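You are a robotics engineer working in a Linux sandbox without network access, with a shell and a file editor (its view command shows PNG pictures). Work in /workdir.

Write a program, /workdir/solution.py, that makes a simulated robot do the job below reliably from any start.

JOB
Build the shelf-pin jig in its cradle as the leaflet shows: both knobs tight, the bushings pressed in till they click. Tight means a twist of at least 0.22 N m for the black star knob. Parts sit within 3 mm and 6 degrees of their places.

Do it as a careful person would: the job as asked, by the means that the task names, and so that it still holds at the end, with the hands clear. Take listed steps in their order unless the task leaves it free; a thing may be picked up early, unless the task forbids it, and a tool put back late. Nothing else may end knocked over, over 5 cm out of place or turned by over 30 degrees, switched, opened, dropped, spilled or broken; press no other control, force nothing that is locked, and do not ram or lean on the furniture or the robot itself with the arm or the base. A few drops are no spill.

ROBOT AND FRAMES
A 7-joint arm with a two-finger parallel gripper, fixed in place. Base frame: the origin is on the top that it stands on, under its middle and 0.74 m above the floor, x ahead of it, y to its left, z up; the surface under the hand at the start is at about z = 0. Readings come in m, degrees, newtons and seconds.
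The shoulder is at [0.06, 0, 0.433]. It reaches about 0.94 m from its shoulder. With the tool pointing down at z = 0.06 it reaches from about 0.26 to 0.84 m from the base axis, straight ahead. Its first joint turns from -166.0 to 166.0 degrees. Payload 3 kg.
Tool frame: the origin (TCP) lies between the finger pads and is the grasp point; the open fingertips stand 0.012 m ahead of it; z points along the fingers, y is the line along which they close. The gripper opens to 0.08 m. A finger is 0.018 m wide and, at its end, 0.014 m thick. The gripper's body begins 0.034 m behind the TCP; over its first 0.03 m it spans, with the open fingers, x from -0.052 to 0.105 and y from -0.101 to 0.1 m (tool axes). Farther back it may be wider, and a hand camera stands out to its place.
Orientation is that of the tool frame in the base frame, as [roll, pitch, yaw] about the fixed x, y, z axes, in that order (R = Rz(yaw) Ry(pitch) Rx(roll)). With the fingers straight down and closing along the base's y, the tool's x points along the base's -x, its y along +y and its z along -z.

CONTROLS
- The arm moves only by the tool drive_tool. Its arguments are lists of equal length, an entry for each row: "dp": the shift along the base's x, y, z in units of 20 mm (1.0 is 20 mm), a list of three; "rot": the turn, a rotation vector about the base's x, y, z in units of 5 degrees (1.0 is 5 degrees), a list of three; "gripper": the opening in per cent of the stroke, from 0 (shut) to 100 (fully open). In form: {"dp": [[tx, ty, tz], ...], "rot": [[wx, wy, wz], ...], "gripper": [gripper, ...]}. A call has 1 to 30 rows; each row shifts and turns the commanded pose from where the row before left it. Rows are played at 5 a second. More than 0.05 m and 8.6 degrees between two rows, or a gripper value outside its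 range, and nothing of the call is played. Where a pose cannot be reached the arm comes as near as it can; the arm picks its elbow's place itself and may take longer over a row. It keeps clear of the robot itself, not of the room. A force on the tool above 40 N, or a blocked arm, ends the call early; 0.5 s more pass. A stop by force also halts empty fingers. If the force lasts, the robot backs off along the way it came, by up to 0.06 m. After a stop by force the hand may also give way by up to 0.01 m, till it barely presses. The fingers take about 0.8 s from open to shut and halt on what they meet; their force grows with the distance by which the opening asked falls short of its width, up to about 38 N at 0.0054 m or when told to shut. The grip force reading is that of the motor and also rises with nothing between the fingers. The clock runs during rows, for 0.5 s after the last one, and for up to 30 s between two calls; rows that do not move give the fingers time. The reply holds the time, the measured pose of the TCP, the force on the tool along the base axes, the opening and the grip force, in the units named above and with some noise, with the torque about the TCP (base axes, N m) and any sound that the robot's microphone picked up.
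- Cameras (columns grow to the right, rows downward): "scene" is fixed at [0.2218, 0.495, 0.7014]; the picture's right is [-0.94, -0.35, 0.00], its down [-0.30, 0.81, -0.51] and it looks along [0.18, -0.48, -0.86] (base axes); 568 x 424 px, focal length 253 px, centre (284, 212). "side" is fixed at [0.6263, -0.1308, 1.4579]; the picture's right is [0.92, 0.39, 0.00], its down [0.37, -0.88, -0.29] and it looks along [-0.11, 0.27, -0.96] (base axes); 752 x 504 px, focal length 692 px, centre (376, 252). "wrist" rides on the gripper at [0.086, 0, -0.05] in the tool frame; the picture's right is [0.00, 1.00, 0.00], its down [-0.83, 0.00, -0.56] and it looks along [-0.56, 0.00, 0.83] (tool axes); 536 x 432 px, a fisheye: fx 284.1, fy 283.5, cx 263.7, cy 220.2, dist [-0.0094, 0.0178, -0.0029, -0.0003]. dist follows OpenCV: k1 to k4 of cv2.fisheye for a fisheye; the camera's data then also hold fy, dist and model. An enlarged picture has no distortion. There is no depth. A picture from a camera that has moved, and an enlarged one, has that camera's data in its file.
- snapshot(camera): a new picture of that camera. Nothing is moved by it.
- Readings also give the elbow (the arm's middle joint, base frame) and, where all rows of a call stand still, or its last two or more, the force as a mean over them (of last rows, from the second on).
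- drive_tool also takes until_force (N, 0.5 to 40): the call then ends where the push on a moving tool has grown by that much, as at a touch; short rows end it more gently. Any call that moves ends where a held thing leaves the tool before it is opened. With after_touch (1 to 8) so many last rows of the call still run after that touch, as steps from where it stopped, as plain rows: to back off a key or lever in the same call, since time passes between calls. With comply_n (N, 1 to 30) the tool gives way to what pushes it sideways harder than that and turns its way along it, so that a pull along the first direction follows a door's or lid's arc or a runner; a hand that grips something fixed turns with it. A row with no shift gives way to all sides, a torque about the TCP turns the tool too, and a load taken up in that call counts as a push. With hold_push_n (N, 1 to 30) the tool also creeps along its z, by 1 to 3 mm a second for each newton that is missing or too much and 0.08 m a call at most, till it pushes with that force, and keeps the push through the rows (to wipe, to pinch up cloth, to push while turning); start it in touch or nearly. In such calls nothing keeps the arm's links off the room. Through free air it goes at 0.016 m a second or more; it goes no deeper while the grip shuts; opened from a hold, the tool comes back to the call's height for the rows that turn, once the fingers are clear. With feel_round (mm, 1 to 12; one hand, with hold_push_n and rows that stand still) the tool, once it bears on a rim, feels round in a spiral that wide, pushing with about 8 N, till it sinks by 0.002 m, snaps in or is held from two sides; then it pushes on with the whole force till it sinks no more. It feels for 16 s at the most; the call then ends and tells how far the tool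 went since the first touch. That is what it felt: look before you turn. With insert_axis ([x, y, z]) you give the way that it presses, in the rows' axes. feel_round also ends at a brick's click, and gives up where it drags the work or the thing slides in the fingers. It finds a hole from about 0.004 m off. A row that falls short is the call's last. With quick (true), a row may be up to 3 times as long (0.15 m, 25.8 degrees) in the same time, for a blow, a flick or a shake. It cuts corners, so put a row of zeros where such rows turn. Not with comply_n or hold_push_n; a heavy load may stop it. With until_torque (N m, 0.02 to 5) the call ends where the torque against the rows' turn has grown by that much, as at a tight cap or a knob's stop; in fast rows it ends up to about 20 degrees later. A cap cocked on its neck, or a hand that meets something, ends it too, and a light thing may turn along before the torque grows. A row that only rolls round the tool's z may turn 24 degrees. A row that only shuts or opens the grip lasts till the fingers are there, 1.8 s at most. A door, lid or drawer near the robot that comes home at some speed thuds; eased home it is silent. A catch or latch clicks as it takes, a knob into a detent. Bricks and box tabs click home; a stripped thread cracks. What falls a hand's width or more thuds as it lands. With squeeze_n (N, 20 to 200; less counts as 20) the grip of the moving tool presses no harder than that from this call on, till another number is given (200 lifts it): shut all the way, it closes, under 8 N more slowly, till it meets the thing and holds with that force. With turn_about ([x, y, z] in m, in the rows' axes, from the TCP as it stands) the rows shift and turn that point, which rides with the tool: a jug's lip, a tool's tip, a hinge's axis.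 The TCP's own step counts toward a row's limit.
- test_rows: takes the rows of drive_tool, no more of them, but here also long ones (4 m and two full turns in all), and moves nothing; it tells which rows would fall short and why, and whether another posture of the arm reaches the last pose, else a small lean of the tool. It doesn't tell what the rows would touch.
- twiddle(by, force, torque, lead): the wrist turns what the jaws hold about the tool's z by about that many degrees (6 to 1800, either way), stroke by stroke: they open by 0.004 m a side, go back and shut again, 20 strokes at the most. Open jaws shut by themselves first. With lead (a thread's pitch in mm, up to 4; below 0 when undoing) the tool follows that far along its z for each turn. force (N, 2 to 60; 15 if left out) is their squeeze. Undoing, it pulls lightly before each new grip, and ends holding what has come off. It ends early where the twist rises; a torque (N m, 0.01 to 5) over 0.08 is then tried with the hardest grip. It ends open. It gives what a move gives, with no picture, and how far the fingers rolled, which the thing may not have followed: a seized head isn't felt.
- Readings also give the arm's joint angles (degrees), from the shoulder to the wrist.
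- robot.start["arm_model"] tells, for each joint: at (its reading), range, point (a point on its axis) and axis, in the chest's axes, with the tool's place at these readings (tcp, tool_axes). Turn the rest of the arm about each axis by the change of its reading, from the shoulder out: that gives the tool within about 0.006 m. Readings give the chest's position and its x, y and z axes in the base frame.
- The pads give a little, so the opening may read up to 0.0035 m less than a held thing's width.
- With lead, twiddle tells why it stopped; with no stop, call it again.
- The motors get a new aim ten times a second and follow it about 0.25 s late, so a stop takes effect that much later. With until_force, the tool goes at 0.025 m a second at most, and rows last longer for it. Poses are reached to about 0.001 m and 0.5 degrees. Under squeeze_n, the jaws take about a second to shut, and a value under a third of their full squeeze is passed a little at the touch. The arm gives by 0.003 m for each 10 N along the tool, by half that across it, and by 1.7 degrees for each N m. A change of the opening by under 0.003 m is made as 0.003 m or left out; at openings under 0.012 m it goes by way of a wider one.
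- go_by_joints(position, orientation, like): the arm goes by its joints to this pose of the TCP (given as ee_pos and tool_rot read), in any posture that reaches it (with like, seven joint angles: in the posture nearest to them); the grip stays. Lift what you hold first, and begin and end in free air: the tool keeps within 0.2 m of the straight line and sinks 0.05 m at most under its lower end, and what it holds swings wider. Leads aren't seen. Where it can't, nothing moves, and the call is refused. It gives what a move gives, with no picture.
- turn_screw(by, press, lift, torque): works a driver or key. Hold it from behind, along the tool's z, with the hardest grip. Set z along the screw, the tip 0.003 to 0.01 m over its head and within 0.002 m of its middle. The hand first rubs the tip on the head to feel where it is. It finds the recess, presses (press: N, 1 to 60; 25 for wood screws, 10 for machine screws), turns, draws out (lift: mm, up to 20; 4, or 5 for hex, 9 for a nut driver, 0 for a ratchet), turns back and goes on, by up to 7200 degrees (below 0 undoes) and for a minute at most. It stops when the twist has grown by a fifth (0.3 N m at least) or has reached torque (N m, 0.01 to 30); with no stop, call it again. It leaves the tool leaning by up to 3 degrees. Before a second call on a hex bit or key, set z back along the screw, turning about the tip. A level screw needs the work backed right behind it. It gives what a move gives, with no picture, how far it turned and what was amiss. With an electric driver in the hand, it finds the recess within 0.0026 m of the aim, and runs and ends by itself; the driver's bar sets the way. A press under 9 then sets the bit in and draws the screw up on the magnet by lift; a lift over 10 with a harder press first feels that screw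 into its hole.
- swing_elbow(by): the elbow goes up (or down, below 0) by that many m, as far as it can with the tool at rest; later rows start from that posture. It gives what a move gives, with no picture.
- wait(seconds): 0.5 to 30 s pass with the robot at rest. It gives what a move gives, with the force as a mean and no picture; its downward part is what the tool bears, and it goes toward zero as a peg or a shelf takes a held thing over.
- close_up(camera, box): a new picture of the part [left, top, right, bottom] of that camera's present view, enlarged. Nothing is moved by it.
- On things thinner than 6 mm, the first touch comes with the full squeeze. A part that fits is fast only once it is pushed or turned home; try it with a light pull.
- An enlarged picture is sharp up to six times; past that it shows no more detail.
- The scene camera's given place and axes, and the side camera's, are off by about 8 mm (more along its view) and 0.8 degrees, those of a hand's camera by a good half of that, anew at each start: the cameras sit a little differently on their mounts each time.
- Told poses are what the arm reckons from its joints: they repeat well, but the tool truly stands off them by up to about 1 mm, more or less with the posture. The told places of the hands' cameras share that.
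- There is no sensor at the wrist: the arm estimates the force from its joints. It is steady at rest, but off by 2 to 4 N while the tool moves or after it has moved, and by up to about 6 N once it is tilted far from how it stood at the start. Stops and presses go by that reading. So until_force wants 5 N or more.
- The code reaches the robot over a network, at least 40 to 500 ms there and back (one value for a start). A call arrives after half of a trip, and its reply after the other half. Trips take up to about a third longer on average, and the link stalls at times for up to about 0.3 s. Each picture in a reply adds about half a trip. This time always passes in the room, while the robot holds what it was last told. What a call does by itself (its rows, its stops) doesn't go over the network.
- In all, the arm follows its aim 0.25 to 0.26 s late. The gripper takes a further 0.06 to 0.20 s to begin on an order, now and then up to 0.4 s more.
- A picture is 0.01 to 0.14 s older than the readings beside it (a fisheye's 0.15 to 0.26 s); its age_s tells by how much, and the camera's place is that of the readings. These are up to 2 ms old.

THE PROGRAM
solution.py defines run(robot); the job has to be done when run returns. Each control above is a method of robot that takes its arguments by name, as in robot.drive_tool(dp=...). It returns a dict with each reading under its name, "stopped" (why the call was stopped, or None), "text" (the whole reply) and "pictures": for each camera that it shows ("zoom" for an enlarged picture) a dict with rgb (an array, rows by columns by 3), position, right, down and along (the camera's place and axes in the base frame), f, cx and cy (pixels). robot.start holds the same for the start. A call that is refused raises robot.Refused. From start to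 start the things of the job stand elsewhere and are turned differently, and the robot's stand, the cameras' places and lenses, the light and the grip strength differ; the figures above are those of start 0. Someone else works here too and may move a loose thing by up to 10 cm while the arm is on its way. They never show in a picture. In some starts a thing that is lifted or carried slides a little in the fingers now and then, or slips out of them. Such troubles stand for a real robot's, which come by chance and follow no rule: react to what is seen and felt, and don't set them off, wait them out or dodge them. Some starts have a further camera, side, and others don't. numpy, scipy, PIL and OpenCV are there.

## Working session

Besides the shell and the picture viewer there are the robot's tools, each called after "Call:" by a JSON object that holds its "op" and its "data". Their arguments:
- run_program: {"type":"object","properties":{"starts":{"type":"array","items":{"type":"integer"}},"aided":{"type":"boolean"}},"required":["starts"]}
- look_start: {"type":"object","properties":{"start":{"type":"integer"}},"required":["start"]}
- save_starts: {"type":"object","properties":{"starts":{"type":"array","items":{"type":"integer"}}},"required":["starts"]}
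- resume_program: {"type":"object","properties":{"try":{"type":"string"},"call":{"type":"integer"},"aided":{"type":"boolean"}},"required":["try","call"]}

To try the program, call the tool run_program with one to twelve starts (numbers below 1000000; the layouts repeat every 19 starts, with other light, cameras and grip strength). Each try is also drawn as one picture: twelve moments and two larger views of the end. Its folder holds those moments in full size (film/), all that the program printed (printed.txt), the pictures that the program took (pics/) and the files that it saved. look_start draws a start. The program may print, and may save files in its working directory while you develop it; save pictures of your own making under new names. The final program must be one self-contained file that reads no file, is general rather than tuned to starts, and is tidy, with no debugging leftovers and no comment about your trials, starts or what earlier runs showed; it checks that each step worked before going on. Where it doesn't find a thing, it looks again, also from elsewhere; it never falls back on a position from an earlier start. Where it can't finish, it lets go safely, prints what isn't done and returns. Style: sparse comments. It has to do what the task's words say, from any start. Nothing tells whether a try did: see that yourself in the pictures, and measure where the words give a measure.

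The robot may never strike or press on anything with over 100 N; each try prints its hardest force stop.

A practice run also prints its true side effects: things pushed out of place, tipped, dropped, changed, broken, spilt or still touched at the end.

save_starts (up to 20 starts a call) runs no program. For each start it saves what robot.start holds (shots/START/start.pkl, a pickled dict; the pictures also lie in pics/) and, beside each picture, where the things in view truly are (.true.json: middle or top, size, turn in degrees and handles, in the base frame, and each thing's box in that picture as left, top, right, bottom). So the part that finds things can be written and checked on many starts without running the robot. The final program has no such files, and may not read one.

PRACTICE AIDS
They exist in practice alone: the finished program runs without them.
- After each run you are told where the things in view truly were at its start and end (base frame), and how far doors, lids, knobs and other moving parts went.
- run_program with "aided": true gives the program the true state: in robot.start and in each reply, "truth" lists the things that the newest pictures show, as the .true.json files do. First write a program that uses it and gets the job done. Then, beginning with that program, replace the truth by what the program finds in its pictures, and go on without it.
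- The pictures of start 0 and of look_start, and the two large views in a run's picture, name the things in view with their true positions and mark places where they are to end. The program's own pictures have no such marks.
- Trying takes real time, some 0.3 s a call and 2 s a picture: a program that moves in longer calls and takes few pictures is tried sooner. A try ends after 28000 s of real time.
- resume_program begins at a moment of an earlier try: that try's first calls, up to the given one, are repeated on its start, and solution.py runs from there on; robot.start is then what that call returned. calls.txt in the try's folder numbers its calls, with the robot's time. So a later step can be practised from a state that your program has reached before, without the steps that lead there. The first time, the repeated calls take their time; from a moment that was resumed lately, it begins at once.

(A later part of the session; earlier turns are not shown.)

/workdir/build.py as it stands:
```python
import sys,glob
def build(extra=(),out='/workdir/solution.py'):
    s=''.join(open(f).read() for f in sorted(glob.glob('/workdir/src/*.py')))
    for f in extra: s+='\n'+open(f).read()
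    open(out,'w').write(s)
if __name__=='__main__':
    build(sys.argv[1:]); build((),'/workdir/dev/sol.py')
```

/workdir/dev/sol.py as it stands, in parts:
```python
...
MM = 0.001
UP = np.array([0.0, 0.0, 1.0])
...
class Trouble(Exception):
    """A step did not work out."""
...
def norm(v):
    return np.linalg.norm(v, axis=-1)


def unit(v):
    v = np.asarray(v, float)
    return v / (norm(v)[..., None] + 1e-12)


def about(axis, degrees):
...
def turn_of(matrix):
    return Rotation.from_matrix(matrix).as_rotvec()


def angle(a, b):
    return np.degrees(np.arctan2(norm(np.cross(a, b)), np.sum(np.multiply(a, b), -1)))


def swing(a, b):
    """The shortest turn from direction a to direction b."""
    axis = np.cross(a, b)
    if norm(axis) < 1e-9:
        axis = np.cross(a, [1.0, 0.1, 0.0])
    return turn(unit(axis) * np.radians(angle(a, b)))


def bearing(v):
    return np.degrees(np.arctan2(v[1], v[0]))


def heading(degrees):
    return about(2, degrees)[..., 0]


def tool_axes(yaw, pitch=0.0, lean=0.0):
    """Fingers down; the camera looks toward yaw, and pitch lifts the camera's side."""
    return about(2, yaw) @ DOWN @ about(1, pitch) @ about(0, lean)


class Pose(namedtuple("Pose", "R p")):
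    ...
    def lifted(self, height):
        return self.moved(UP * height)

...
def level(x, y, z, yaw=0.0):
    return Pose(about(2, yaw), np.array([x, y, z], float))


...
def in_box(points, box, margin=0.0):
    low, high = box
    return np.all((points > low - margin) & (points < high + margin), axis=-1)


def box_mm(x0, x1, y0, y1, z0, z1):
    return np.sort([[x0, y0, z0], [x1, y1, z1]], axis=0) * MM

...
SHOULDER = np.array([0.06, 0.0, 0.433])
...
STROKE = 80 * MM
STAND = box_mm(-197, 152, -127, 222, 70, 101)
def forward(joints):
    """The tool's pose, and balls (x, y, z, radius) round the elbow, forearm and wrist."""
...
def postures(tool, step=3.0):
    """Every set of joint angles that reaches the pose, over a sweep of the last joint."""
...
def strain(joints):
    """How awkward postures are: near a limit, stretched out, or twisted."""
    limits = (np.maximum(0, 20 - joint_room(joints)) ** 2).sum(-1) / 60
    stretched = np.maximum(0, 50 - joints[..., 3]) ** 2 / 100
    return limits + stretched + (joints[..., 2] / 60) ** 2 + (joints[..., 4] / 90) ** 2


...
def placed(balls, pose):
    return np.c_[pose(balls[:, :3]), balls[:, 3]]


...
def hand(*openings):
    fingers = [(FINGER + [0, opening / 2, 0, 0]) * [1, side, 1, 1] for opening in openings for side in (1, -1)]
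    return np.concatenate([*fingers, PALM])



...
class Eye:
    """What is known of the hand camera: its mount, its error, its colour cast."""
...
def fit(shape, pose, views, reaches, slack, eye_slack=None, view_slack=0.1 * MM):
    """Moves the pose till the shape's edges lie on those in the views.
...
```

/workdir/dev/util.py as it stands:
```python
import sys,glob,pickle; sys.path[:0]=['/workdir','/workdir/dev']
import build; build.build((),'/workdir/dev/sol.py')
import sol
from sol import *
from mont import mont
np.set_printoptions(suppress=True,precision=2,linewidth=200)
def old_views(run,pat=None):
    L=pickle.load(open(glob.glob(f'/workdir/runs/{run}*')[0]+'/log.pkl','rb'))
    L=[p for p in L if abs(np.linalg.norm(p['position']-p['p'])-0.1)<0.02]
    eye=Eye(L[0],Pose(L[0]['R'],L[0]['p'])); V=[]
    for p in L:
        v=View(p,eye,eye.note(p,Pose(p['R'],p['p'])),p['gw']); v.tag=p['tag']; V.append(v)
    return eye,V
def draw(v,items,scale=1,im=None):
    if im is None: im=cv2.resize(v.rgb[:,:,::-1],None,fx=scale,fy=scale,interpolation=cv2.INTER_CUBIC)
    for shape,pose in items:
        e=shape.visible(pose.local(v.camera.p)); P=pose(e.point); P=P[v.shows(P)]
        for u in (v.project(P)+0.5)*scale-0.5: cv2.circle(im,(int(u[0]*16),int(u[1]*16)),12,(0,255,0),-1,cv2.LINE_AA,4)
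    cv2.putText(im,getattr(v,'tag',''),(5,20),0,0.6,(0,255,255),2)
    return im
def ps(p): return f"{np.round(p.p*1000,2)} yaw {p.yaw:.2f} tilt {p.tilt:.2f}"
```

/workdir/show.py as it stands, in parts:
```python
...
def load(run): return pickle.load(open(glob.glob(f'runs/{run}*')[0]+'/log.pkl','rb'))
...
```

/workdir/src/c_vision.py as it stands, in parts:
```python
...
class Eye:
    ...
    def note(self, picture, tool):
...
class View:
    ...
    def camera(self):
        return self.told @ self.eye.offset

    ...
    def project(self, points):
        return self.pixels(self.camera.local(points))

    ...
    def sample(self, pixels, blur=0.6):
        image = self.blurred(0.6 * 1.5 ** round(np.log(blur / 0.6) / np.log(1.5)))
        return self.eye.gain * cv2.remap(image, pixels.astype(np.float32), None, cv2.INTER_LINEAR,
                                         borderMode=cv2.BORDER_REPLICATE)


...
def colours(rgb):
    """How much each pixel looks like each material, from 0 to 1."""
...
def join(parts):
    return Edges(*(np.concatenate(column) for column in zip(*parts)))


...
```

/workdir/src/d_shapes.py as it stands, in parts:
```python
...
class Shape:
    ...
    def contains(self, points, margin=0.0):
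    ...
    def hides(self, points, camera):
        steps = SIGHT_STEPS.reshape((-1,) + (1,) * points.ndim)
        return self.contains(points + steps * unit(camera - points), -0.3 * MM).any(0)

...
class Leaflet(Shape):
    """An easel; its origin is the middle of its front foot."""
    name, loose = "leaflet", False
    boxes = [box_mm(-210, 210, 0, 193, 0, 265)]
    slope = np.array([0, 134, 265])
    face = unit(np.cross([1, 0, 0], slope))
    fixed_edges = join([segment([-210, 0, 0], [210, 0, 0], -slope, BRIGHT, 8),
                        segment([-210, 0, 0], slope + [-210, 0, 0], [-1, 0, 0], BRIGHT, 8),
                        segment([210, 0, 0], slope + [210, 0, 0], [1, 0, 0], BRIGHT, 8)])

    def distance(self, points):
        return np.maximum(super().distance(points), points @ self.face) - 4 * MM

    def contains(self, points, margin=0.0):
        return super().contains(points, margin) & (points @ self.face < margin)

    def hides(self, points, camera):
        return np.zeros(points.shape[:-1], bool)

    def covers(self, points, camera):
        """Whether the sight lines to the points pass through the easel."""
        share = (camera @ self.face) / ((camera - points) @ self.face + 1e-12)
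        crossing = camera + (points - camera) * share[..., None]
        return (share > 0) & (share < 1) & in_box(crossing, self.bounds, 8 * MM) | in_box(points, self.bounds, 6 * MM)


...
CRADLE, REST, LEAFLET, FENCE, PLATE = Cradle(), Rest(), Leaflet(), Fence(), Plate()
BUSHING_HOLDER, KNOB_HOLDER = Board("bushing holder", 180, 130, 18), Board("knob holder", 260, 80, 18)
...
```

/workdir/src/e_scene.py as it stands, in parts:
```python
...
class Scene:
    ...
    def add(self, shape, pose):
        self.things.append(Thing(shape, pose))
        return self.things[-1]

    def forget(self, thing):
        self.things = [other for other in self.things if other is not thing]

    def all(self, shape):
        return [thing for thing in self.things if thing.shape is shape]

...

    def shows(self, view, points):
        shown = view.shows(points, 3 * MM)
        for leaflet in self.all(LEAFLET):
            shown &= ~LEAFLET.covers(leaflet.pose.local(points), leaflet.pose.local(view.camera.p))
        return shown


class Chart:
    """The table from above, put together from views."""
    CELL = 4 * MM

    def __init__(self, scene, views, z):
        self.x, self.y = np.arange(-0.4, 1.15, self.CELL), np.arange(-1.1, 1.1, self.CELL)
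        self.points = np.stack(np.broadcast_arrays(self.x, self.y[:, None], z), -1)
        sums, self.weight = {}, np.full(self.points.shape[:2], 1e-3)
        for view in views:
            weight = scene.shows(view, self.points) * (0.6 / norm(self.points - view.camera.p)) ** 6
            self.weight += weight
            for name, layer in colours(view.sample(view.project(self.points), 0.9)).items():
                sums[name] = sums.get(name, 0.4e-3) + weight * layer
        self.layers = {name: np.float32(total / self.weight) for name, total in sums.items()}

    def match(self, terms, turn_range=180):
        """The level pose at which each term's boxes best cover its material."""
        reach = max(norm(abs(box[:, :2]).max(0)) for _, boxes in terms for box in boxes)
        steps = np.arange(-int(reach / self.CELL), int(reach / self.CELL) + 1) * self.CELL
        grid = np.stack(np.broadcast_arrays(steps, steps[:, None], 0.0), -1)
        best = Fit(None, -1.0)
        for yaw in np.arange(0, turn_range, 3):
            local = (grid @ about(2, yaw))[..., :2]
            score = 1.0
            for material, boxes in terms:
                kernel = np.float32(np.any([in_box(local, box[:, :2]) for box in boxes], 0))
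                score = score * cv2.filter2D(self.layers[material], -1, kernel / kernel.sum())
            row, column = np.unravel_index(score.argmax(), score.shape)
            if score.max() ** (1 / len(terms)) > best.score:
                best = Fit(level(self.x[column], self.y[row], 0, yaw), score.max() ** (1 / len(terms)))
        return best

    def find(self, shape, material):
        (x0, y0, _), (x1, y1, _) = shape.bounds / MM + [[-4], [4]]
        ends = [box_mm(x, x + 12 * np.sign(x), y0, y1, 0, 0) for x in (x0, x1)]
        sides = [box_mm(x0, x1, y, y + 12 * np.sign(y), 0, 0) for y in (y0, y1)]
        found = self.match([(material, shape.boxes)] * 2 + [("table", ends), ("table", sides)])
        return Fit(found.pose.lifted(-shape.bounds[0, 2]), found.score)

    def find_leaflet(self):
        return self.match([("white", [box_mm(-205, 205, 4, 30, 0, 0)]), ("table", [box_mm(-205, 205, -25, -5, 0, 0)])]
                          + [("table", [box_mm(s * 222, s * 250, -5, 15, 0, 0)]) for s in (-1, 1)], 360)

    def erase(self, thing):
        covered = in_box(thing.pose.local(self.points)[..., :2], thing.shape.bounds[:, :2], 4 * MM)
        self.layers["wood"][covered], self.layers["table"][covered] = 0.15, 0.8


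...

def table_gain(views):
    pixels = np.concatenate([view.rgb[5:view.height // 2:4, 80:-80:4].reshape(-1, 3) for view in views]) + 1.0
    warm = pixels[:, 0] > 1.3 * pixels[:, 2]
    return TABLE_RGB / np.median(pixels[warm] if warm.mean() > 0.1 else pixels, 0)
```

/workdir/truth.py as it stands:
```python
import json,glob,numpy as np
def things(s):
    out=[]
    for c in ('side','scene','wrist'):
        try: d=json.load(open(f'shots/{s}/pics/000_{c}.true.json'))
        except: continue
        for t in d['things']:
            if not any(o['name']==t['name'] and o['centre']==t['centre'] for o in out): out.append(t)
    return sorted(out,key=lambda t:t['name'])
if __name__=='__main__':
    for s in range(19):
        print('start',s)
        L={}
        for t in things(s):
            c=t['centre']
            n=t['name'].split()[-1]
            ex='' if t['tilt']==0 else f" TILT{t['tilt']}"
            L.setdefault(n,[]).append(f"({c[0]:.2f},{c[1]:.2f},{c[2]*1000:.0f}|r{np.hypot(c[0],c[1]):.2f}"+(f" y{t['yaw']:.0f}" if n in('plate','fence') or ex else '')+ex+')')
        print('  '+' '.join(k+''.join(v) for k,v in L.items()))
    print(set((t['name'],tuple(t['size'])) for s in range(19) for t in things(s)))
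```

```bash
cd /workdir && python3 - <<'E'
s=open('src/d_shapes.py').read()
s=s.replace("slope = np.array([0, 134, 265])","slope = np.array([0, 152, 263])")
open('src/d_shapes.py','w').write(s)
s=open('src/e_scene.py').read()
a=s.index("class Chart:"); b=s.index("def table_gain")
s=s[:a]+'''class Chart:
    """The table from above, put together from views."""
    CELL = 4 * MM

    def __init__(self, scene, views, centre, z, half=0.66):
        steps = np.arange(-half, half, self.CELL)
        self.views = views
        self.points = np.stack(np.broadcast_arrays(centre[0] + steps, centre[1] + steps[:, None], z), -1)
        sums, weights = {}, 1e-3
        for view in views:
            weight = scene.shows(view, self.points) * (0.6 / norm(self.points - view.camera.p)) ** 6
            weights = weights + weight
            for name, layer in colours(view.sample(view.project(self.points), 0.9)).items():
                sums[name] = sums.get(name, 0.3e-3) + weight * layer
        self.layers = {name: np.float32(total / weights) for name, total in sums.items()}

    def matches(self, terms, turn_range, count):
        """The level poses at which each term's boxes best cover its material."""
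        reach = max(norm(abs(box[:, :2]).max(0)) for _, boxes, _ in terms for box in boxes)
        steps = np.arange(-int(reach / self.CELL), int(reach / self.CELL) + 1) * self.CELL
        grid = np.stack(np.broadcast_arrays(steps, steps[:, None]), -1)
        yaws = np.arange(0, turn_range, 3)
        scores = np.ones((len(yaws), *self.points.shape[:2]), np.float32)
        for score, yaw in zip(scores, yaws):
            local = grid @ about(2, yaw)[:2, :2]
            for material, boxes, power in terms:
                kernel = np.float32(np.any([in_box(local, box[:, :2]) for box in boxes], 0))
                score *= cv2.filter2D(self.layers[material], -1, kernel / kernel.sum()) ** power
        best = scores.max(0)
        for _ in range(count):
            row, column = np.unravel_index(best.argmax(), best.shape)
            yield level(*self.points[row, column, :2], 0, yaws[scores[:, row, column].argmax()])
            best[norm(self.points - self.points[row, column]) < 25 * MM] = 0

    def find(self, shape):
        if shape is LEAFLET:
            terms = [("white", [box_mm(-205, 205, 4, 30, 0, 0)], 1), ("table", [box_mm(-205, 205, -25, -5, 0, 0)], 1),
                     *(("table", [box_mm(s * 222, s * 250, -5, 15, 0, 0)], 1) for s in (-1, 1))]
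            poses = self.matches(terms, 360, 3)
        else:
            (x0, y0, _), (x1, y1, _) = shape.bounds / MM + [[-4], [4]]
            terms = [("blue" if shape is PLATE else "wood", shape.boxes, 3),
                     ("table", [box_mm(x, x + 12 * np.sign(x), y0, y1, 0, 0) for x in (x0, x1)], 1),
                     ("table", [box_mm(x0, x1, y, y + 12 * np.sign(y), 0, 0) for y in (y0, y1)], 1)]
            poses = [pose @ level(0, 0, -shape.bounds[0, 2], yaw) for pose in self.matches(terms, 180, 5)
                     for yaw in ((0, 180) if shape in (CRADLE, PLATE) else (0,))]
        return best_of(fit(shape, pose, nearest(self.views, pose.p), [14, 6, 3], [25, 25, 0, 0, 0, 5],
                           view_slack=2 * MM) for pose in poses)


def best_of(fits):
    return max(fits, key=lambda found: found.score)


def nearest(views, point, count=4):
    return sorted(views, key=lambda view: norm(view.camera.p - point) + 0.3 * ~view.shows(point))[:count]


'''+s[b:]
s=s.replace('''    def shows(self, view, points):
''','''    def hides(self, camera, points, ignore=()):
        """Which points have a thing between them and the camera."""
        hidden = np.zeros(len(points), bool)
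        sight = points + np.geomspace(0.01, 1, 40)[:, None, None] * (camera - points)
        for thing in self.things:
            if thing not in ignore:
                hidden |= thing.shape.contains(thing.pose.local(sight)).any(0)
        return hidden

    def shows(self, view, points):
''')
open('src/e_scene.py','w').write(s)
E
cat > src/f_arm.py <<'E'
# ---------------------------------------------------------------- moving

class Arm:
    """The robot's controls, and ways for it that keep clear of the scene."""

    def __init__(self, robot, scene):
        self.robot, self.scene = robot, scene
        self.read(robot.start)
        self.opening = self.width
        self.load = None
        self.eye = Eye(robot.snapshot(camera="wrist")["pictures"]["wrist"], self.pose)

    def read(self, reply):
        axes = Rotation.from_euler("xyz", reply["tool_rot"], degrees=True).as_matrix()
        self.pose = Pose(axes, np.array(reply["ee_pos"], float))
        self.joints = np.array(reply["joint angles"], float)
        self.width, self.force = reply["gripper_width"], np.array(reply["force"], float)
        self.stopped, self.text = reply.get("stopped"), reply.get("text", "")

    def rows(self, start, goal, speed=0.2, rest=0):
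        shift, twist = goal.p - start.p, np.degrees(turn_of(goal.R @ start.R.T))
        count = int(np.clip(np.ceil(max(5 * norm(shift) / speed, norm(twist) / 7)), 1, 30 - rest))
        return dict(dp=[(shift / 0.02 / count).tolist()] * count + [[0, 0, 0]] * rest,
                    rot=[(twist / 5 / count).tolist()] * count + [[0, 0, 0]] * rest,
                    gripper=[min(100.0, float(100 * self.opening / STROKE))] * (count + rest))

    def move(self, goal, speed=0.12, rest=1, **options):
        """Goes straight to the goal; tells whether nothing stopped it."""
        self.read(self.robot.drive_tool(**self.rows(self.pose, goal, speed, rest), **options))
        return not self.stopped

    def stay(self, rows=1, **options):
        self.move(self.pose, rest=rows - 1, **options)

    def can_move(self, goal):
        return "fall short" not in self.robot.test_rows(**self.rows(self.pose, goal))["text"]

    def grip(self, opening):
        self.opening = min(opening, STROKE)
        self.stay()

    def snapshot(self):
        picture = self.robot.snapshot(camera="wrist")["pictures"]["wrist"]
        return View(picture, self.eye, self.eye.note(picture, self.pose), self.width)

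    def preview(self, tool):
        return View(self.eye.lens, self.eye, tool @ self.eye.told_mount, self.width)

    def close_up(self, points, margin):
        """An enlarged picture of the points and the margin round them."""
        lens = self.preview(self.pose)
        pixels = lens.project(np.reshape(points, (-1, 1, 3)) + margin * np.r_[lens.camera.R.T, -lens.camera.R.T])
        low, high = pixels.min((0, 1)), pixels.max((0, 1))
        size = np.array([lens.width, lens.height])
        half = np.clip((high - low) / 2, 30, size / 2)
        middle = np.clip((low + high) / 2, half, size - half)
        box = [int(v) for v in np.r_[middle - half, middle + half]]
        picture = self.robot.close_up(camera="wrist", box=box)["pictures"]["zoom"]
        return View(picture, self.eye, self.eye.note(picture, self.pose), self.width)

    def body(self):
        """The hand and what it holds, in the tool's frame."""
        return np.r_[hand(self.width), placed(self.load.shape.balls, self.load.pose)] if self.load else hand(self.width)

    def links_room(self, joints):
        links = forward(joints)[1]
        return min(self.scene.room(links[:3], self.scene.things[:1]), self.scene.room(links[3:]),
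                   links[:, 0].min() + 0.25)

    def posture(self, tool, near=None, pull=0.003):
        """The easiest joint angles that reach the pose with the links clear, or None."""
        options = postures(tool)
        cost = strain(options) + pull * norm(options - (self.joints if near is None else near))
        for joints in options[np.argsort(cost)][:60:3]:
            if self.links_room(joints) > 5 * MM:
                return joints
        return None

    def route(self, goal):
        """Joint angles to pass through on a clear way to the goal's, or None."""
        body = self.body()

        def room(joints):
            return min(self.scene.room(placed(body, forward(joints)[0])), self.links_room(joints) + 15 * MM)

        def clear(a, b):
            need = min(25 * MM, 0.7 * room(a), 0.7 * room(b)) - 0.5 * MM
            steps = np.linspace(a, b, int(abs(b - a).sum() / 7) + 3)[1:-1]
            return all(room(joints) >= need for joints in (*steps[2::4], *steps))

        if clear(self.joints, goal):
            return [goal]
        for height in (0.2, 0.3, 0.42, 0.55):
            vias = [self.overhead(joints, height) for joints in (self.joints, goal)]
            vias = [via for via in vias if via is not None and room(via) > 30 * MM]
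            for way in (vias[:1], vias[1:], vias):
                if way and all(map(clear, [self.joints, *way], [*way, goal])):
                    return [*way, goal]
        return None

    def overhead(self, joints, height):
        tool = forward(joints)[0]
        out = (tool.p - SHOULDER) * [1, 1, 0]
        place = SHOULDER * [1, 1, 0] + unit(out) * np.clip(norm(out), 0.2 + height / 2, 0.62) + UP * height
        return self.posture(Pose(swing(tool.axis, -UP) @ tool.R, place), joints, 0.1)

    def travel(self, tool, joints=None):
        """Goes to the pose through free air; tells whether it could."""
        joints = self.posture(tool) if joints is None else joints
        way = None if joints is None else self.route(joints)
        for stop in way or ():
            legs = int(abs(stop - self.joints)[:6].max() / 55) + 1
            for like in np.linspace(self.joints, stop, legs + 1)[1:]:
                pose = tool if np.allclose(like, joints) else forward(like)[0]
                angles = Rotation.from_matrix(pose.R).as_euler("xyz", degrees=True)
                try:
                    self.read(self.robot.go_by_joints(position=pose.p.tolist(), orientation=angles.tolist(),
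                                                      like=like.tolist()))
                except self.robot.Refused:
                    return False
                if self.stopped:
                    return False
        return bool(way)

    def look_at(self, point, distance, yaws=range(0, 360, 30), slants=(0, 15, 30, 45), ignore=()):
        """Brings the camera to that distance from the point, with a free sight of it."""
        mount, body, options = self.eye.mount, self.body(), []
        sight = mount.R @ unit([0, -0.1, 1])
        for yaw, slant in itertools.product(yaws, slants):
            axes = tool_axes(yaw, angle(sight, UP) - slant)
            tool = Pose(axes, point - axes @ (mount.p + sight * distance))
            joints = self.posture(tool) if self.scene.room(placed(body, tool)) > 25 * MM else None
            if joints is not None:
                cost = strain(joints) + abs(joints - self.joints).max() / 60 + abs(slant - slants[0]) / 8
                options.append((cost, tool, joints))
        around = point + 25 * MM * heading(np.arange(0, 360, 90))
        ignore = [*ignore, *(thing for thing in self.scene.things if thing.shape.bounds[1, 2] < 45 * MM)]
        for _, tool, joints in sorted(options, key=lambda option: option[0]):
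            if not self.scene.hides(tool(mount.p), around, ignore).any() and self.travel(tool, joints):
                self.stay()
                return True
        return False


E
cat > src/g_survey.py <<'E'
# ---------------------------------------------------------------- looking

class Lookout:
    """Finds the things and keeps the scene up to date."""
    HIGH = 0.42

    def __init__(self, arm):
        self.arm, self.scene = arm, arm.scene
        self.cradle = self.chart = None

    def survey(self):
        views = self.look_round()
        views += self.calibrate()
        views += self.cover(views)
        self.chart = Chart(self.scene, views, self.cradle.pose.p, 15 * MM)
        for shape in (BUSHING_HOLDER, KNOB_HOLDER, REST, FENCE, PLATE):
            found = self.chart.find(shape)
            LOG(shape.name, found)
            if found.score > 0.4:
                self.scene.add(shape, found.pose)

    def look_round(self):
        """Turns the camera round from high up, till the leaflet and the cradle are seen."""
        arm, views = self.arm, []
        arm.opening = STROKE
        arm.move(arm.pose.lifted(self.HIGH - arm.pose.p[2]))
        for place in (arm.pose.p, *(0.45 * heading(np.array([0, 50, -50])) + UP * self.HIGH)):
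            for yaw in bearing(place - SHOULDER) + np.array([-85, 5, 95, 185]):
                if arm.travel(Pose(tool_axes(yaw), place)):
                    arm.stay()
                    views.append(arm.snapshot())
            arm.eye.gain = table_gain(views)
            found = Chart(self.scene, views, place, 0).find(LEAFLET)
            LOG("leaflet", found)
            if found.score > 0.55:
                leaflet = self.scene.add(LEAFLET, found.pose)
                found = Chart(self.scene, views, place, 12 * MM, 0.6).find(CRADLE)
                LOG("cradle", found)
                if found.score > 0.5:
                    self.cradle = self.scene.add(CRADLE, found.pose)
                    return views
                self.scene.forget(leaflet)
        raise Trouble("the cradle and its leaflet were not found")

    def calibrate(self):
        """Views of the cradle from all sides give its place and the camera's error."""
        arm, cradle, wide, close = self.arm, self.cradle, [], []
        for yaw in bearing(cradle.pose.p - SHOULDER) + np.array([185, 95, 5, -85]):
            if any(arm.look_at(cradle.pose.p, distance, [yaw], (32, 20, 8, -5)) for distance in (0.3, 0.4)):
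                wide.append(arm.snapshot())
                close.append(arm.close_up(cradle.pose(CRADLE.points), 5 * MM))
        for reaches in ([10, 5, 3], [2, 1.5, 1]):
            found = fit(CRADLE, cradle.pose, close, reaches, [20, 20, 0.4, 0, 0, 3], [8, 8, 8, 1, 1, 1], 0.3 * MM)
            cradle.pose = found.pose
            LOG("calibration", found, len(close), arm.eye.error[:3] / MM, np.degrees(arm.eye.error[3:]))
        if len(close) < 3 or found.score < 0.5:
            raise Trouble("the hand camera could not be checked against the cradle")
        return wide

    def cover(self, views, size=(0.6, 0.26)):
        """Yields views of what the given ones leave unseen round the cradle."""
        x, y = np.meshgrid(*(np.arange(-half, half, 0.04) + 0.02 for half in size))
        spots = self.cradle.pose(np.c_[x.ravel(), y.ravel(), np.full(x.size, 15 * MM)])
        spots = np.array([spot for spot in spots if norm(spot) < 1 and not in_box(spot + UP * 0.07, STAND, -0.01)
                          and not any(in_box(t.pose.local(spot), LEAFLET.bounds, 0.01) for t in self.scene.all(LEAFLET))])
        views = list(views)
        while True:
            for view in views:
                sight = view.camera.p - spots
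                spots = spots[~(self.scene.shows(view, spots) & (norm(sight) < 0.53) & (angle(sight, UP) < 48))]
            crowd = norm(spots[:, None] - spots) < 0.2
            if not len(spots):
                return
            group = spots[crowd[crowd.sum(1).argmax()]]
            middle = group[norm(group - group.mean(0)).argmin()]
            spots = spots[norm(spots - middle) > 0.06]
            views = [self.arm.snapshot()] if self.arm.look_at(middle, 0.36) else []
            yield from views


E
cat > dev/log.py <<'E'
import pickle as _pk, time as _tm, traceback as _tb
np.set_printoptions(suppress=True, precision=2, linewidth=220)
_S = dict(n=0, arm=None, tag='', truth=None, t0=_tm.time(), clock=0, calls=0)
def _fmt(a):
    if isinstance(a, Fit): return f"{_fmt(a.pose)} score {a.score:.2f}"
    if isinstance(a, Pose): return f"{np.round(a.p*1000,2)} yaw {a.yaw:.2f} tilt {a.tilt:.1f}" + (f"@{bearing(a.axis):.0f}" if 2 < a.tilt < 178 else "")
    if isinstance(a, Thing): return f"{a.shape.name} {_fmt(a.pose)}"
    if isinstance(a, Shape): return a.name
    if isinstance(a, (float, np.floating)): return f"{a:.4g}"
    if isinstance(a, (list, tuple)): return '[' + '; '.join(map(_fmt, a)) + ']'
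    return str(a)
def LOG(*a):
    with open('log.txt', 'a') as f: f.write(f"[c{_S['calls']} {_S['clock']:.0f}s v{_S['n']}] " + ' '.join(map(_fmt, a)) + '\n')
_STD = ('clock','ee_pos','tool_rot','force','wrist_torque','gripper_width','finger_force','joint angles','elbow','chest position','chest axes',"joints allow a turn about the tool's z of",'mean force')
class Spy:
    def __init__(s, r):
        s.r = r; s.start = r.start; s.Refused = r.Refused; _S['truth'] = r.start.get('truth')
    def __getattr__(s, name):
        def call(**k):
            _S['calls'] += 1
            try: r = getattr(s.r, name)(**k)
            except s.r.Refused as e:
                LOG('REFUSED', name, str(e)[:200], np.round(k.get('like', 0)), np.round(k.get('position', 0), 3)); raise
            _S['clock'] = r.get('clock', _S['clock'])
            if r.get('truth') is not None: _S['truth'] = r['truth']
            if 'ee_pos' in r:
                extra = [l[:260] for l in r['text'].split('\n') if l.split(':')[0] not in _STD and l.strip() and not l.startswith('truth')]
                opts = {a: b for a, b in k.items() if a not in ('dp', 'rot', 'gripper', 'position', 'orientation', 'like')}
                line = ' '.join(map(_fmt, (name, opts or '', np.array(r['ee_pos']) * 1000, 'F', np.array(r['force']), 'w', r['gripper_width'] * 1000, r['stopped'] or '', extra or '')))
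                with open('moves.txt', 'a') as f: f.write(f"[c{_S['calls']} {_S['clock']:.0f}s] {line} rot {r['tool_rot']} T {r['wrist_torque']} q {r['joint angles']}\n")
                if extra or r['stopped']: LOG('  ', line)
            elif name == 'test_rows' and 'fall short' in r['text']: LOG('   test_rows', r['text'][:250])
            return r
        return call
_vi = View.__init__
def _view_init(s, picture, eye, told, opening):
    _vi(s, picture, eye, told, opening)
    if picture is not eye.lens and _S.get('save', True):
        d = dict(picture); d['rgb'] = cv2.imencode('.png', picture['rgb'])[1]
        d.update(told=tuple(told), opening=opening, error=eye.error, gain=eye.gain, mount=tuple(eye.told_mount), tag=_S['tag'], truth=_S['truth'], clock=_S['clock'])
        arm = _S['arm']
        if arm: d.update(scene=[(t.shape.name, tuple(t.pose), {k: v for k, v in vars(t).items() if isinstance(v, (bool, int, float))}) for t in arm.scene.things], load=arm.load and (arm.load.shape.name, tuple(arm.load.pose)))
        _pk.dump(d, open(f"v{_S['n']:03d}.pkl", 'wb')); s.n = _S['n']; _S['n'] += 1
View.__init__ = _view_init
_ai = Arm.__init__
def _arm_init(s, *a):
    _ai(s, *a); _S['arm'] = s
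Arm.__init__ = _arm_init
E
python3 - <<'E'
import sys; sys.path.insert(0,'/workdir')
from truth import things
T={s:[(t['name'].split()[-1],t['centre'],t['yaw'],t['tilt']) for t in things(s) if t['name'].split()[-1] in('knob','pin','bushing','washer','plate','fence')] for s in range(19)}
open('/workdir/dev/layouts.py','w').write('LAYOUTS='+repr(T)+'\n')
E
cat > dev/e2.py <<'E'
def run(robot):
    arm = Arm(Spy(robot), Scene()); look = Lookout(arm)
    try:
        _S['tag'] = 'survey'; look.survey()
        fence = arm.scene.all(FENCE)[0].pose.p
        s = min(LAYOUTS, key=lambda s: min(norm(np.array(c[:2]) - fence[:2]) for n, c, _, _ in LAYOUTS[s] if n == 'fence'))
        print('layout', s, 'clock', _S['clock'], 'real', _tm.time() - _S['t0'], 'views', _S['n'])
        seen = set()
        for k, (n, c, yaw, tilt) in enumerate(LAYOUTS[s]):
            c = np.array(c)
            if tilt == 0 and n in seen and n != 'knob': continue
            seen.add(n); yaws = np.arange(0, 360, 30)
            for j in range(3 if tilt else 2):
                big = n in ('plate', 'fence')
                if not arm.look_at(c, 0.3 if big else 0.2, yaws, (30, 15, 45, 0)): print('no view', n, c); break
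                _S['tag'] = f'{n} {s} {k} {j}'
                if j == 0: arm.snapshot()
                arm.close_up([c + heading(yaw) * 0.14, c - heading(yaw) * 0.14] if big else c, 0.04)
                y = arm.pose.yaw + 180; yaws = yaws[abs((yaws - y + 180) % 360 - 180) > 70]
    except Exception: print(_tb.format_exc()[-700:])
    print('clock', _S['clock'], 'real', _tm.time() - _S['t0'], 'views', _S['n'])
E
python3 build.py dev/log.py dev/layouts.py dev/e2.py && python3 -c "
import sys; sys.path.insert(0,'dev')
from util import *
print(tool_axes(0,34)@[-.56,0,.83], tool_axes(0,0)@[-.56,0,.83], tool_axes(0,34)@[.086,0,-.05])"
```

```text
[ 0.  0. -1.] [ 0.56  0.   -0.83] [-0.04  0.    0.09]
```

Call:
{"op": "run_program", "data": {"starts": [1,6]}}

```text
start 1: the program ran to its end; ended at 206 s after 140 calls; force stops 6, the hardest at 144 N; side effects: none; picture: runs/009_start1/film.png
truly, at the start (base frame, m): studded maple fence middle [0.349, 0.392, 0.027], turned 175.0 degrees; blue guide plate middle [0.87, 0.198, 0.012], turned -21.0 degrees; red index pin middle [0.21, 0.334, 0.018], turned -90.0 degrees; white nylon washer middle [0.626, 0.236, 0.029], turned -23.0 degrees; white nylon washer middle [0.648, 0.287, 0.029], turned -23.0 degrees; steel drill bushing middle [-0.004, 0.258, 0.009], turned 56.0 degrees; steel drill bushing middle [0.226, 0.298, 0.011], turned -169.0 degrees; steel drill bushing middle [0.185, 0.113, 0.011], turned -130.0 degrees; steel drill bushing middle [0.378, 0.119, 0.011], turned -44.0 degrees; steel drill bushing middle [0.266, 0.308, 0.009], turned 64.0 degrees; black star knob middle [0.322, 0.077, 0.011], turned 17.0 degrees; black star knob middle [0.458, 0.127, 0.011], turned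 -176.0 degrees; bushing holder middle [0.084, 0.257, 0.009], turned -21.0 degrees; jig leaflet middle [0.514, 0.551, 0.133], turned -11.0 degrees
truly, at the end (base frame, m): studded maple fence middle [0.349, 0.392, 0.027], turned 175.0 degrees; blue guide plate middle [0.87, 0.198, 0.012], turned -21.0 degrees; red index pin middle [0.21, 0.334, 0.018], turned -90.0 degrees; white nylon washer middle [0.626, 0.236, 0.029], turned -23.0 degrees; white nylon washer middle [0.648, 0.287, 0.029], turned -23.0 degrees; steel drill bushing middle [-0.004, 0.258, 0.009], turned 56.0 degrees; steel drill bushing middle [0.226, 0.298, 0.011], turned -169.0 degrees; steel drill bushing middle [0.185, 0.113, 0.011], turned -130.0 degrees; steel drill bushing middle [0.378, 0.119, 0.011], turned -44.0 degrees; steel drill bushing middle [0.266, 0.308, 0.009], turned 64.0 degrees; black star knob middle [0.322, 0.077, 0.011], turned 17.0 degrees; black star knob middle [0.458, 0.127, 0.011], turned -176.0 degrees; knob holder middle [0.609, 0.194, 0.017], turned -23.0 degrees; plate rest middle [0.784, 0.202, 0.006], turned -7.0 degrees; jig leaflet middle [0.514, 0.551, 0.133], turned -11.0 degrees
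layout 1 clock 97.9 real 82.18440246582031 views 17
no view bushing [-0.    0.26  0.01]
clock 205.3 real 170.30623292922974 views 47

start 6: the program ran to its end; ended at 149 s after 103 calls; force stops 0; side effects: none; picture: runs/009_start6/film.png
truly, at the start (base frame, m): studded maple fence middle [0.406, 0.627, 0.027], turned 85.0 degrees; blue guide plate middle [0.342, 0.01, 0.006], turned -126.0 degrees; red index pin middle [0.217, 0.548, 0.018], turned 146.0 degrees; white nylon washer middle [0.285, 0.244, 0.029], turned -88.0 degrees; white nylon washer middle [0.34, 0.247, 0.029], turned -88.0 degrees; steel drill bushing middle [0.411, 0.443, 0.011], turned -174.0 degrees; steel drill bushing middle [0.13, 0.697, 0.011], turned -164.0 degrees; steel drill bushing middle [0.202, 0.593, 0.011], turned 75.0 degrees; steel drill bushing middle [0.342, 0.632, 0.011], turned -8.0 degrees; steel drill bushing middle [0.351, 0.539, 0.01], turned -99.0 degrees; black star knob middle [0.274, 0.518, 0.023], turned 134.0 degrees; black star knob middle [0.426, 0.246, 0.011], turned 92.0 degrees; knob holder middle [0.24, 0.243, 0.017], turned -88.0 degrees
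truly, at the end (base frame, m): studded maple fence middle [0.406, 0.627, 0.027], turned 85.0 degrees; blue guide plate middle [0.342, 0.01, 0.006], turned -126.0 degrees; red index pin middle [0.217, 0.548, 0.018], turned 146.0 degrees; white nylon washer middle [0.285, 0.244, 0.029], turned -88.0 degrees; white nylon washer middle [0.34, 0.247, 0.029], turned -88.0 degrees; steel drill bushing middle [0.411, 0.443, 0.011], turned -174.0 degrees; steel drill bushing middle [0.13, 0.697, 0.011], turned -164.0 degrees; steel drill bushing middle [0.202, 0.593, 0.011], turned 75.0 degrees; steel drill bushing middle [0.342, 0.632, 0.011], turned -8.0 degrees; steel drill bushing middle [0.351, 0.539, 0.01], turned -99.0 degrees; black star knob middle [0.274, 0.518, 0.023], turned 134.0 degrees; black star knob middle [0.426, 0.246, 0.011], turned 92.0 degrees; knob holder middle [0.24, 0.243, 0.017], turned -88.0 degrees; plate rest middle [0.256, 0.09, 0.006], turned -95.0 degrees; jig leaflet middle [0.6, 0.461, 0.133], turned -89.0 degrees
layout 6 clock 56.6 real 56.3167200088501 views 14
clock 148.3 real 131.23369693756104 views 39
```

```bash
cd /workdir && cut -c1-330 runs/009_start1/log.txt; echo; cut -c1-250 runs/009_start6/log.txt; grep -n -B2 -i "force" runs/009_start1/moves.txt | cut -c1-400 | head -24
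```

```text
[c14 18s v4] leaflet [494.38 453.37   0.  ] yaw -11.28 tilt 0.0 score 0.86
[c14 18s v4] cradle [383.75 231.7    0.  ] yaw -3.20 tilt 0.0 score 0.74
[c30 40s v12] calibration [384.91 232.58  -0.  ] yaw -2.53 tilt 0.0 score 0.75 4 [ 3.89  1.51 -3.27] [ 0.22  0.28 -0.52]
[c30 40s v12] calibration [384.91 232.59   0.  ] yaw -2.49 tilt 0.0 score 0.75 4 [ 3.79  1.5  -3.28] [ 0.22  0.3  -0.55]
[c45 71s v15]    go_by_joints  [-236.9 -152.   279.4] F [ 0.6 -0.4  1.3] w 80.1 the force on the tool passed its limit at 144 N (the readings are from after the stop); the commanded pose is now the measured one [stops so far: 1, the hardest at 144 N; stopped: the force on the tool passed its limit at 144 N (the readings are from
[c46 72s v15]    go_by_joints  [-238.8 -148.2  279.2] F [ 2.  -1.9  0.5] w 80.1 the force on the tool passed its limit at 40 N (the readings are from after the stop); the commanded pose is now the measured one [stops so far: 2, the hardest at 144 N; stopped: the force on the tool passed its limit at 40 N (the readings are from a
[c47 74s v15]    go_by_joints  [-240.1 -142.5  278.5] F [ 0.8 -1.3  1.6] w 80.1 the force on the tool passed its limit at 40 N (the readings are from after the stop); the commanded pose is now the measured one [stops so far: 3, the hardest at 144 N; stopped: the force on the tool passed its limit at 40 N (the readings are from a
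[c48 75s v15]    go_by_joints  [-245.5 -129.6  277.2] F [-0.5 -1.5  2.1] w 80.1 the force on the tool passed its limit at 40 N (the readings are from after the stop); the commanded pose is now the measured one [stops so far: 4, the hardest at 144 N; stopped: the force on the tool passed its limit at 40 N (the readings are from a
[c49 76s v15]    go_by_joints  [-246.1 -130.   273.9] F [-0.7  1.8  0.8] w 80.1 the force on the tool passed its limit at 41 N (the readings are from after the stop); the commanded pose is now the measured one [stops so far: 5, the hardest at 144 N; stopped: the force on the tool passed its limit at 41 N (the readings are from a
[c50 78s v15]    go_by_joints  [-247.6 -148.3  278.2] F [-0.6 -0.2 -0.7] w 80.1 the force on the tool passed its limit at 59 N (the readings are from after the stop); the commanded pose is now the measured one [stops so far: 6, the hardest at 144 N; stopped: the force on the tool passed its limit at 59 N (the readings are from a
[c51 81s v15]    go_by_joints  [ -48.  -525.9  350.6] F [ 0.3 -0.7  1.4] w 80.1  [stops so far: 6, the hardest at 144 N]
[c52 84s v15]    go_by_joints  [ 596.4 -445.3  323. ] F [-0.2 -1.6  1.3] w 80.1  [stops so far: 6, the hardest at 144 N]
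[c53 87s v15]    go_by_joints  [821.9 271.4 243.3] F [-1.1 -0.5  0.5] w 80.1  [stops so far: 6, the hardest at 144 N]
[c54 88s v15]    drive_tool  [820.9 272.9 243. ] F [-1.2 -0.1  1. ] w 80.1  [stops so far: 6, the hardest at 144 N]
[c56 91s v16]    go_by_joints  [643.9 209.6 300.4] F [-1.4 -1.9  2. ] w 80.1  [stops so far: 6, the hardest at 144 N]
[c57 94s v16]    go_by_joints  [193.8 450.3 159. ] F [ 1.2 -1.3  1.4] w 80.1  [stops so far: 6, the hardest at 144 N]
[c58 97s v16]    go_by_joints  [-204.3  333.4  243.2] F [-0.5 -1.8  0.7] w 80.1  [stops so far: 6, the hardest at 144 N]
[c59 98s v16]    drive_tool  [-204.2  333.4  243.1] F [-0.4 -1.8  0.8] w 80.1  [stops so far: 6, the hardest at 144 N]
[c60 98s v17] bushing holder [ 83.52 255.99   0.  ] yaw 68.84 tilt 0.0 score 0.82
[c60 98s v17] knob holder [608.66 194.77   0.  ] yaw 67.43 tilt 0.0 score 0.87
[c60 98s v17] plate rest [630.28 244.88   0.  ] yaw 67.32 tilt 0.0 score 0.29
[c60 98s v17] fence [346.51 390.81  13.  ] yaw 174.78 tilt 0.0 score 0.71
[c60 98s v17] guide plate [868.64 200.52   6.  ] yaw -20.62 tilt 0.0 score 0.55
[c61 106s v17]    go_by_joints  [105.  316.4 117.5] F [ 1.1 -2.4  1.6] w 80.1  [stops so far: 6, the hardest at 144 N]
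[c62 108s v17]    go_by_joints  [354.9 102.6 125.9] F [0.  0.1 1.1] w 80.1  [stops so far: 6, the hardest at 144 N]
[c63 110s v17]    drive_tool  [355.7 103.2 125.8] F [-0.3  0.5  0.5] w 80.1  [stops so far: 6, the hardest at 144 N]
[c66 113s v19]    go_by_joints  [381.8 107.7 119.7] F [0.9 0.1 1.1] w 80.1  [stops so far: 6, the hardest at 144 N]
[c67 115s v19]    go_by_joints  [310.9  84.1 132.6] F [-0.3 -1.1  1.2] w 80.1  [stops so far: 6, the hardest at 144 N]
[c68 116s v19]    drive_tool  [311.1  84.4 132.4] F [-0.4 -1.   1.2] w 80.1  [stops so far: 6, the hardest at 144 N]
[c70 118s v20]    go_by_joints  [403.7 123.5 110.6] F [ 0.7 -0.4  1.6] w 80.1  [stops so far: 6, the hardest at 144 N]
[c71 120s v20]    go_by_joints  [458.3 139.5 133.1] F [ 0.  -0.7  0.8] w 80.1  [stops so far: 6, the hardest at 144 N]
[c72 121s v20]    drive_tool  [458.3 139.8 132.8] F [-0.1 -0.9  0.6] w 80.1  [stops so far: 6, the hardest at 144 N]
[c75 124s v22]    go_by_joints  [470.5 126.7 132.8] F [-0.3  0.5  0.9] w 80.1  [stops so far: 6, the hardest at 144 N]
[c76 125s v22]    drive_tool  [470.4 126.8 132.6] F [-0.3  0.4  0.9] w 80.1  [stops so far: 6, the hardest at 144 N]
[c78 128s v23]    go_by_joints  [712.4 144.2 160.6] F [ 0.2 -0.1  2.2] w 80.1  [stops so far: 6, the hardest at 144 N]
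[c79 131s v23]    go_by_joints  [845.1 141.9 220.3] F [-0.7  0.9  1.3] w 80.1  [stops so far: 6, the hardest at 144 N]
[c80 132s v23]    drive_tool  [845.1 142.  220.5] F [-0.7  0.9  1.4] w 80.1  [stops so far: 6, the hardest at 144 N]
[c83 136s v25]    go_by_joints  [813.8 222.9 220.5] F [ 0.  -2.5  1.2] w 80.1  [stops so far: 6, the hardest at 144 N]
[c84 137s v25]    drive_tool  [813.8 222.8 220.3] F [ 0.  -2.3  1.3] w 80.1  [stops so far: 6, the hardest at 144 N]
[c86 139s v26]    go_by_joints  [839.3 156.  223. ] F [-1.2  0.3 -0.8] w 80.1  [stops so far: 6, the hardest at 144 N]
[c87 140s v26]    drive_tool  [839.1 156.2 222.5] F [-1.   0.1 -1.3] w 80.1  [stops so far: 6, the hardest at 144 N]
[c89 144s v27]    go_by_joints  [522.4 400.1 164.5] F [ 0.5  0.3 -0.4] w 80.1  [stops so far: 6, the hardest at 144 N]
[c90 147s v27]    go_by_joints  [197.6 334.9 140.3] F [1.5 0.  0.7] w 80.1  [stops so far: 6, the hardest at 144 N]
[c91 148s v27]    drive_tool  [197.8 334.8 140.3] F [1.5 0.  0.7] w 80.1  [stops so far: 6, the hardest at 144 N]
[c94 150s v29]    go_by_joints  [206.1 331.7 131.4] F [-0.8  0.5  1.2] w 80.1  [stops so far: 6, the hardest at 144 N]
[c95 152s v29]    go_by_joints  [210.3 321.6 140.2] F [0.2 0.1 2.1] w 80.1  [stops so far: 6, the hardest at 144 N]
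[c96 153s v29]    drive_tool  [210.3 321.7 140.1] F [0.1 0.1 2.1] w 80.1  [stops so far: 6, the hardest at 144 N]
[c98 156s v30]    go_by_joints  [ 58.7 343.5 129.3] F [0.3 1.  0.2] w 80.1  [stops so far: 6, the hardest at 144 N]
[c99 158s v30]    go_by_joints  [-10.  269.2 131.1] F [-0.3  0.4  1.8] w 80.1  [stops so far: 6, the hardest at 144 N]
[c100 159s v30]    drive_tool  [ -9.8 269.4 131.1] F [0.  0.1 1.7] w 80.1  [stops so far: 6, the hardest at 144 N]
[c103 162s v32]    go_by_joints  [-51.2 317.8 124.3] F [-0.9  0.3  1.4] w 80.1  [stops so far: 6, the hardest at 144 N]
[c104 164s v32]    go_by_joints  [ -8.8 279.1 129.8] F [ 0.3 -0.9  2.4] w 80.1  [stops so far: 6, the hardest at 144 N]
[c105 165s v32]    drive_tool  [ -9.  279.2 129.7] F [ 0.2 -0.8  2.4] w 80.1  [stops so far: 6, the hardest at 144 N]
[c107 168s v33]    go_by_joints  [236.9 291.5 132.3] F [-0.5 -0.7  0.7] w 80.1  [stops so far: 6, the hardest at 144 N]
[c108 169s v33]    drive_tool  [236.8 291.4 133. ] F [-0.5 -0.5  1.4] w 80.1  [stops so far: 6, the hardest at 144 N]
[c111 173s v35]    go_by_joints  [232.9 308.7 132.7] F [-0.1 -0.6  2.1] w 80.1  [stops so far: 6, the hardest at 144 N]
[c112 174s v35]    drive_tool  [232.9 308.8 132.7] F [-0.1 -0.6  2.1] w 80.1  [stops so far: 6, the hardest at 144 N]
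[c114 177s v36]    go_by_joints  [216.2 304.6 133.3] F [-1.5 -1.6  1.9] w 80.1  [stops so far: 6, the hardest at 144 N]
[c115 178s v36]    drive_tool  [216.1 304.7 133.3] F [-1.5 -1.6  1.9] w 80.1  [stops so far: 6, the hardest at 144 N]
[c117 180s v37]    go_by_joints  [260.5 319.  130.8] F [-0.2 -0.6  0.9] w 80.1  [stops so far: 6, the hardest at 144 N]
[c118 181s v37]    drive_tool  [260.5 319.5 130.8] F [-0.2 -0.5  0.7] w 80.1  [stops so far: 6, the hardest at 144 N]
[c121 184s v39]    go_by_joints  [277.8 314.1 130.7] F [-0.4 -0.6  1.4] w 80.1  [stops so far: 6, the hardest at 144 N]
[c122 186s v39]    drive_tool  [277.8 314.3 130.8] F [-0.5 -0.7  1.3] w 80.1  [stops so far: 6, the hardest at 144 N]
[c124 188s v40]    go_by_joints  [272.3 297.4 130.9] F [0.  0.  2.3] w 80.1  [stops so far: 6, the hardest at 144 N]
[c125 189s v40]    drive_tool  [272.5 297.5 130.9] F [0.2 0.2 2.5] w 80.1  [stops so far: 6, the hardest at 144 N]
[c127 192s v41]    go_by_joints  [385.9 342.7 235.5] F [0.  0.2 1. ] w 80.1  [stops so far: 6, the hardest at 144 N]
[c128 193s v41]    drive_tool  [385.9 342.7 235.6] F [-0.1  0.2  1.1] w 80.1  [stops so far: 6, the hardest at 144 N]
[c131 196s v43]    go_by_joints  [398.9 428.2 235.2] F [ 0.9 -0.6  1.6] w 80.1  [stops so far: 6, the hardest at 144 N]
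[c132 197s v43]    drive_tool  [399.  428.1 235.2] F [ 0.8 -0.7  1.6] w 80.1  [stops so far: 6, the hardest at 144 N]
[c134 200s v44]    go_by_joints  [638.  241.4 151. ] F [ 0.  -0.8  1.6] w 80.1  [stops so far: 6, the hardest at 144 N]
[c135 200s v44]    drive_tool  [637.5 242.1 151. ] F [-0.6 -0.4  0.3] w 80.1  [stops so far: 6, the hardest at 144 N]
[c138 204s v46]    go_by_joints  [632.4 224.6 150.4] F [ 1.2 -0.9  1.5] w 80.1  [stops so far: 6, the hardest at 144 N]
[c139 205s v46]    drive_tool  [632.4 224.7 150.2] F [ 1.2 -0.9  1.5] w 80.1  [stops so far: 6, the hardest at 144 N]

[c14 19s v4] leaflet [505.41 462.48   0.  ] yaw -89.92 tilt 0.0 score 0.88
[c14 19s v4] cradle [270.72 462.47   0.  ] yaw -95.52 tilt 0.0 score 0.77
[c30 43s v12] calibration [269.77 459.75   0.02] yaw -95.52 tilt 0.0 score 0.79 4 [-1.58 -2.84  8.26] [-0.24 -0.49 -0.19]
[c30 43s v12] calibration [269.77 459.75   0.02] yaw -95.58 tilt 0.0 score 0.79 4 [-1.41 -2.84  8.26] [-0.24 -0.53 -0.14]
[c38 57s v14] bushing holder [295.57 728.32   0.  ] yaw 174.42 tilt 0.0 score 0.90
[c38 57s v14] knob holder [238.91 242.57   0.  ] yaw 2.05 tilt 0.0 score 0.90
[c38 57s v14] plate rest [254.68  96.72   0.  ] yaw 174.44 tilt 0.0 score 0.79
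[c38 57s v14] fence [405.61 624.39  13.  ] yaw 84.68 tilt 0.0 score 0.76
[c38 57s v14] guide plate [340.2    9.74   6.  ] yaw -126.00 tilt 0.0 score 0.70
27-[c43 67s] go_by_joints  [ 225.9 -268.2  266.1] F [-1.5  0.5  0.3] w 80.1   rot [179.8, 10.5, -50.0] T [-0.13, -0.09, 0.04] q [-42.7, -17.9, -16.4, 163.5, -9.5, 44.6, -180.5]
28-[c44 69s] go_by_joints  [-124.6 -274.7  278.6] F [ 0.5 -0.6  1.3] w 80.1   rot [179.7, 5.6, -100.1] T [0.0, 0.08, 0.25] q [-93.9, -22.4, -32.7, 163.5, -21.5, 42.8, -187.2]
29:[c45 71s] go_by_joints  [-236.9 -152.   279.4] F [ 0.6 -0.4  1.3] w 80.1 the force on the tool passed its limit at 144 N (the readings are from after the stop); the commanded pose is now the measured one [stops so far: 1, the hardest at 144 N; stopped: the force on the tool passed its limit at 144 N (the readings are from after the stop); the commanded pose is now the measured one] rot [-179.8,
30:[c46 72s] go_by_joints  [-238.8 -148.2  279.2] F [ 2.  -1.9  0.5] w 80.1 the force on the tool passed its limit at 40 N (the readings are from after the stop); the commanded pose is now the measured one [stops so far: 2, the hardest at 144 N; stopped: the force on the tool passed its limit at 40 N (the readings are from after the stop); the commanded pose is now the measured one] rot [179.6, 3.
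31:[c47 74s] go_by_joints  [-240.1 -142.5  278.5] F [ 0.8 -1.3  1.6] w 80.1 the force on the tool passed its limit at 40 N (the readings are from after the stop); the commanded pose is now the measured one [stops so far: 3, the hardest at 144 N; stopped: the force on the tool passed its limit at 40 N (the readings are from after the stop); the commanded pose is now the measured one] rot [178.8, 3.
32:[c48 75s] go_by_joints  [-245.5 -129.6  277.2] F [-0.5 -1.5  2.1] w 80.1 the force on the tool passed its limit at 40 N (the readings are from after the stop); the commanded pose is now the measured one [stops so far: 4, the hardest at 144 N; stopped: the force on the tool passed its limit at 40 N (the readings are from after the stop); the commanded pose is now the measured one] rot [177.7, 3.
33:[c49 76s] go_by_joints  [-246.1 -130.   273.9] F [-0.7  1.8  0.8] w 80.1 the force on the tool passed its limit at 41 N (the readings are from after the stop); the commanded pose is now the measured one [stops so far: 5, the hardest at 144 N; stopped: the force on the tool passed its limit at 41 N (the readings are from after the stop); the commanded pose is now the measured one] rot [176.9, 3.
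34:[c50 78s] go_by_joints  [-247.6 -148.3  278.2] F [-0.6 -0.2 -0.7] w 80.1 the force on the tool passed its limit at 59 N (the readings are from after the stop); the commanded pose is now the measured one [stops so far: 6, the hardest at 144 N; stopped: the force on the tool passed its limit at 59 N (the readings are from after the stop); the commanded pose is now the measured one] rot [175.6, 3.
```

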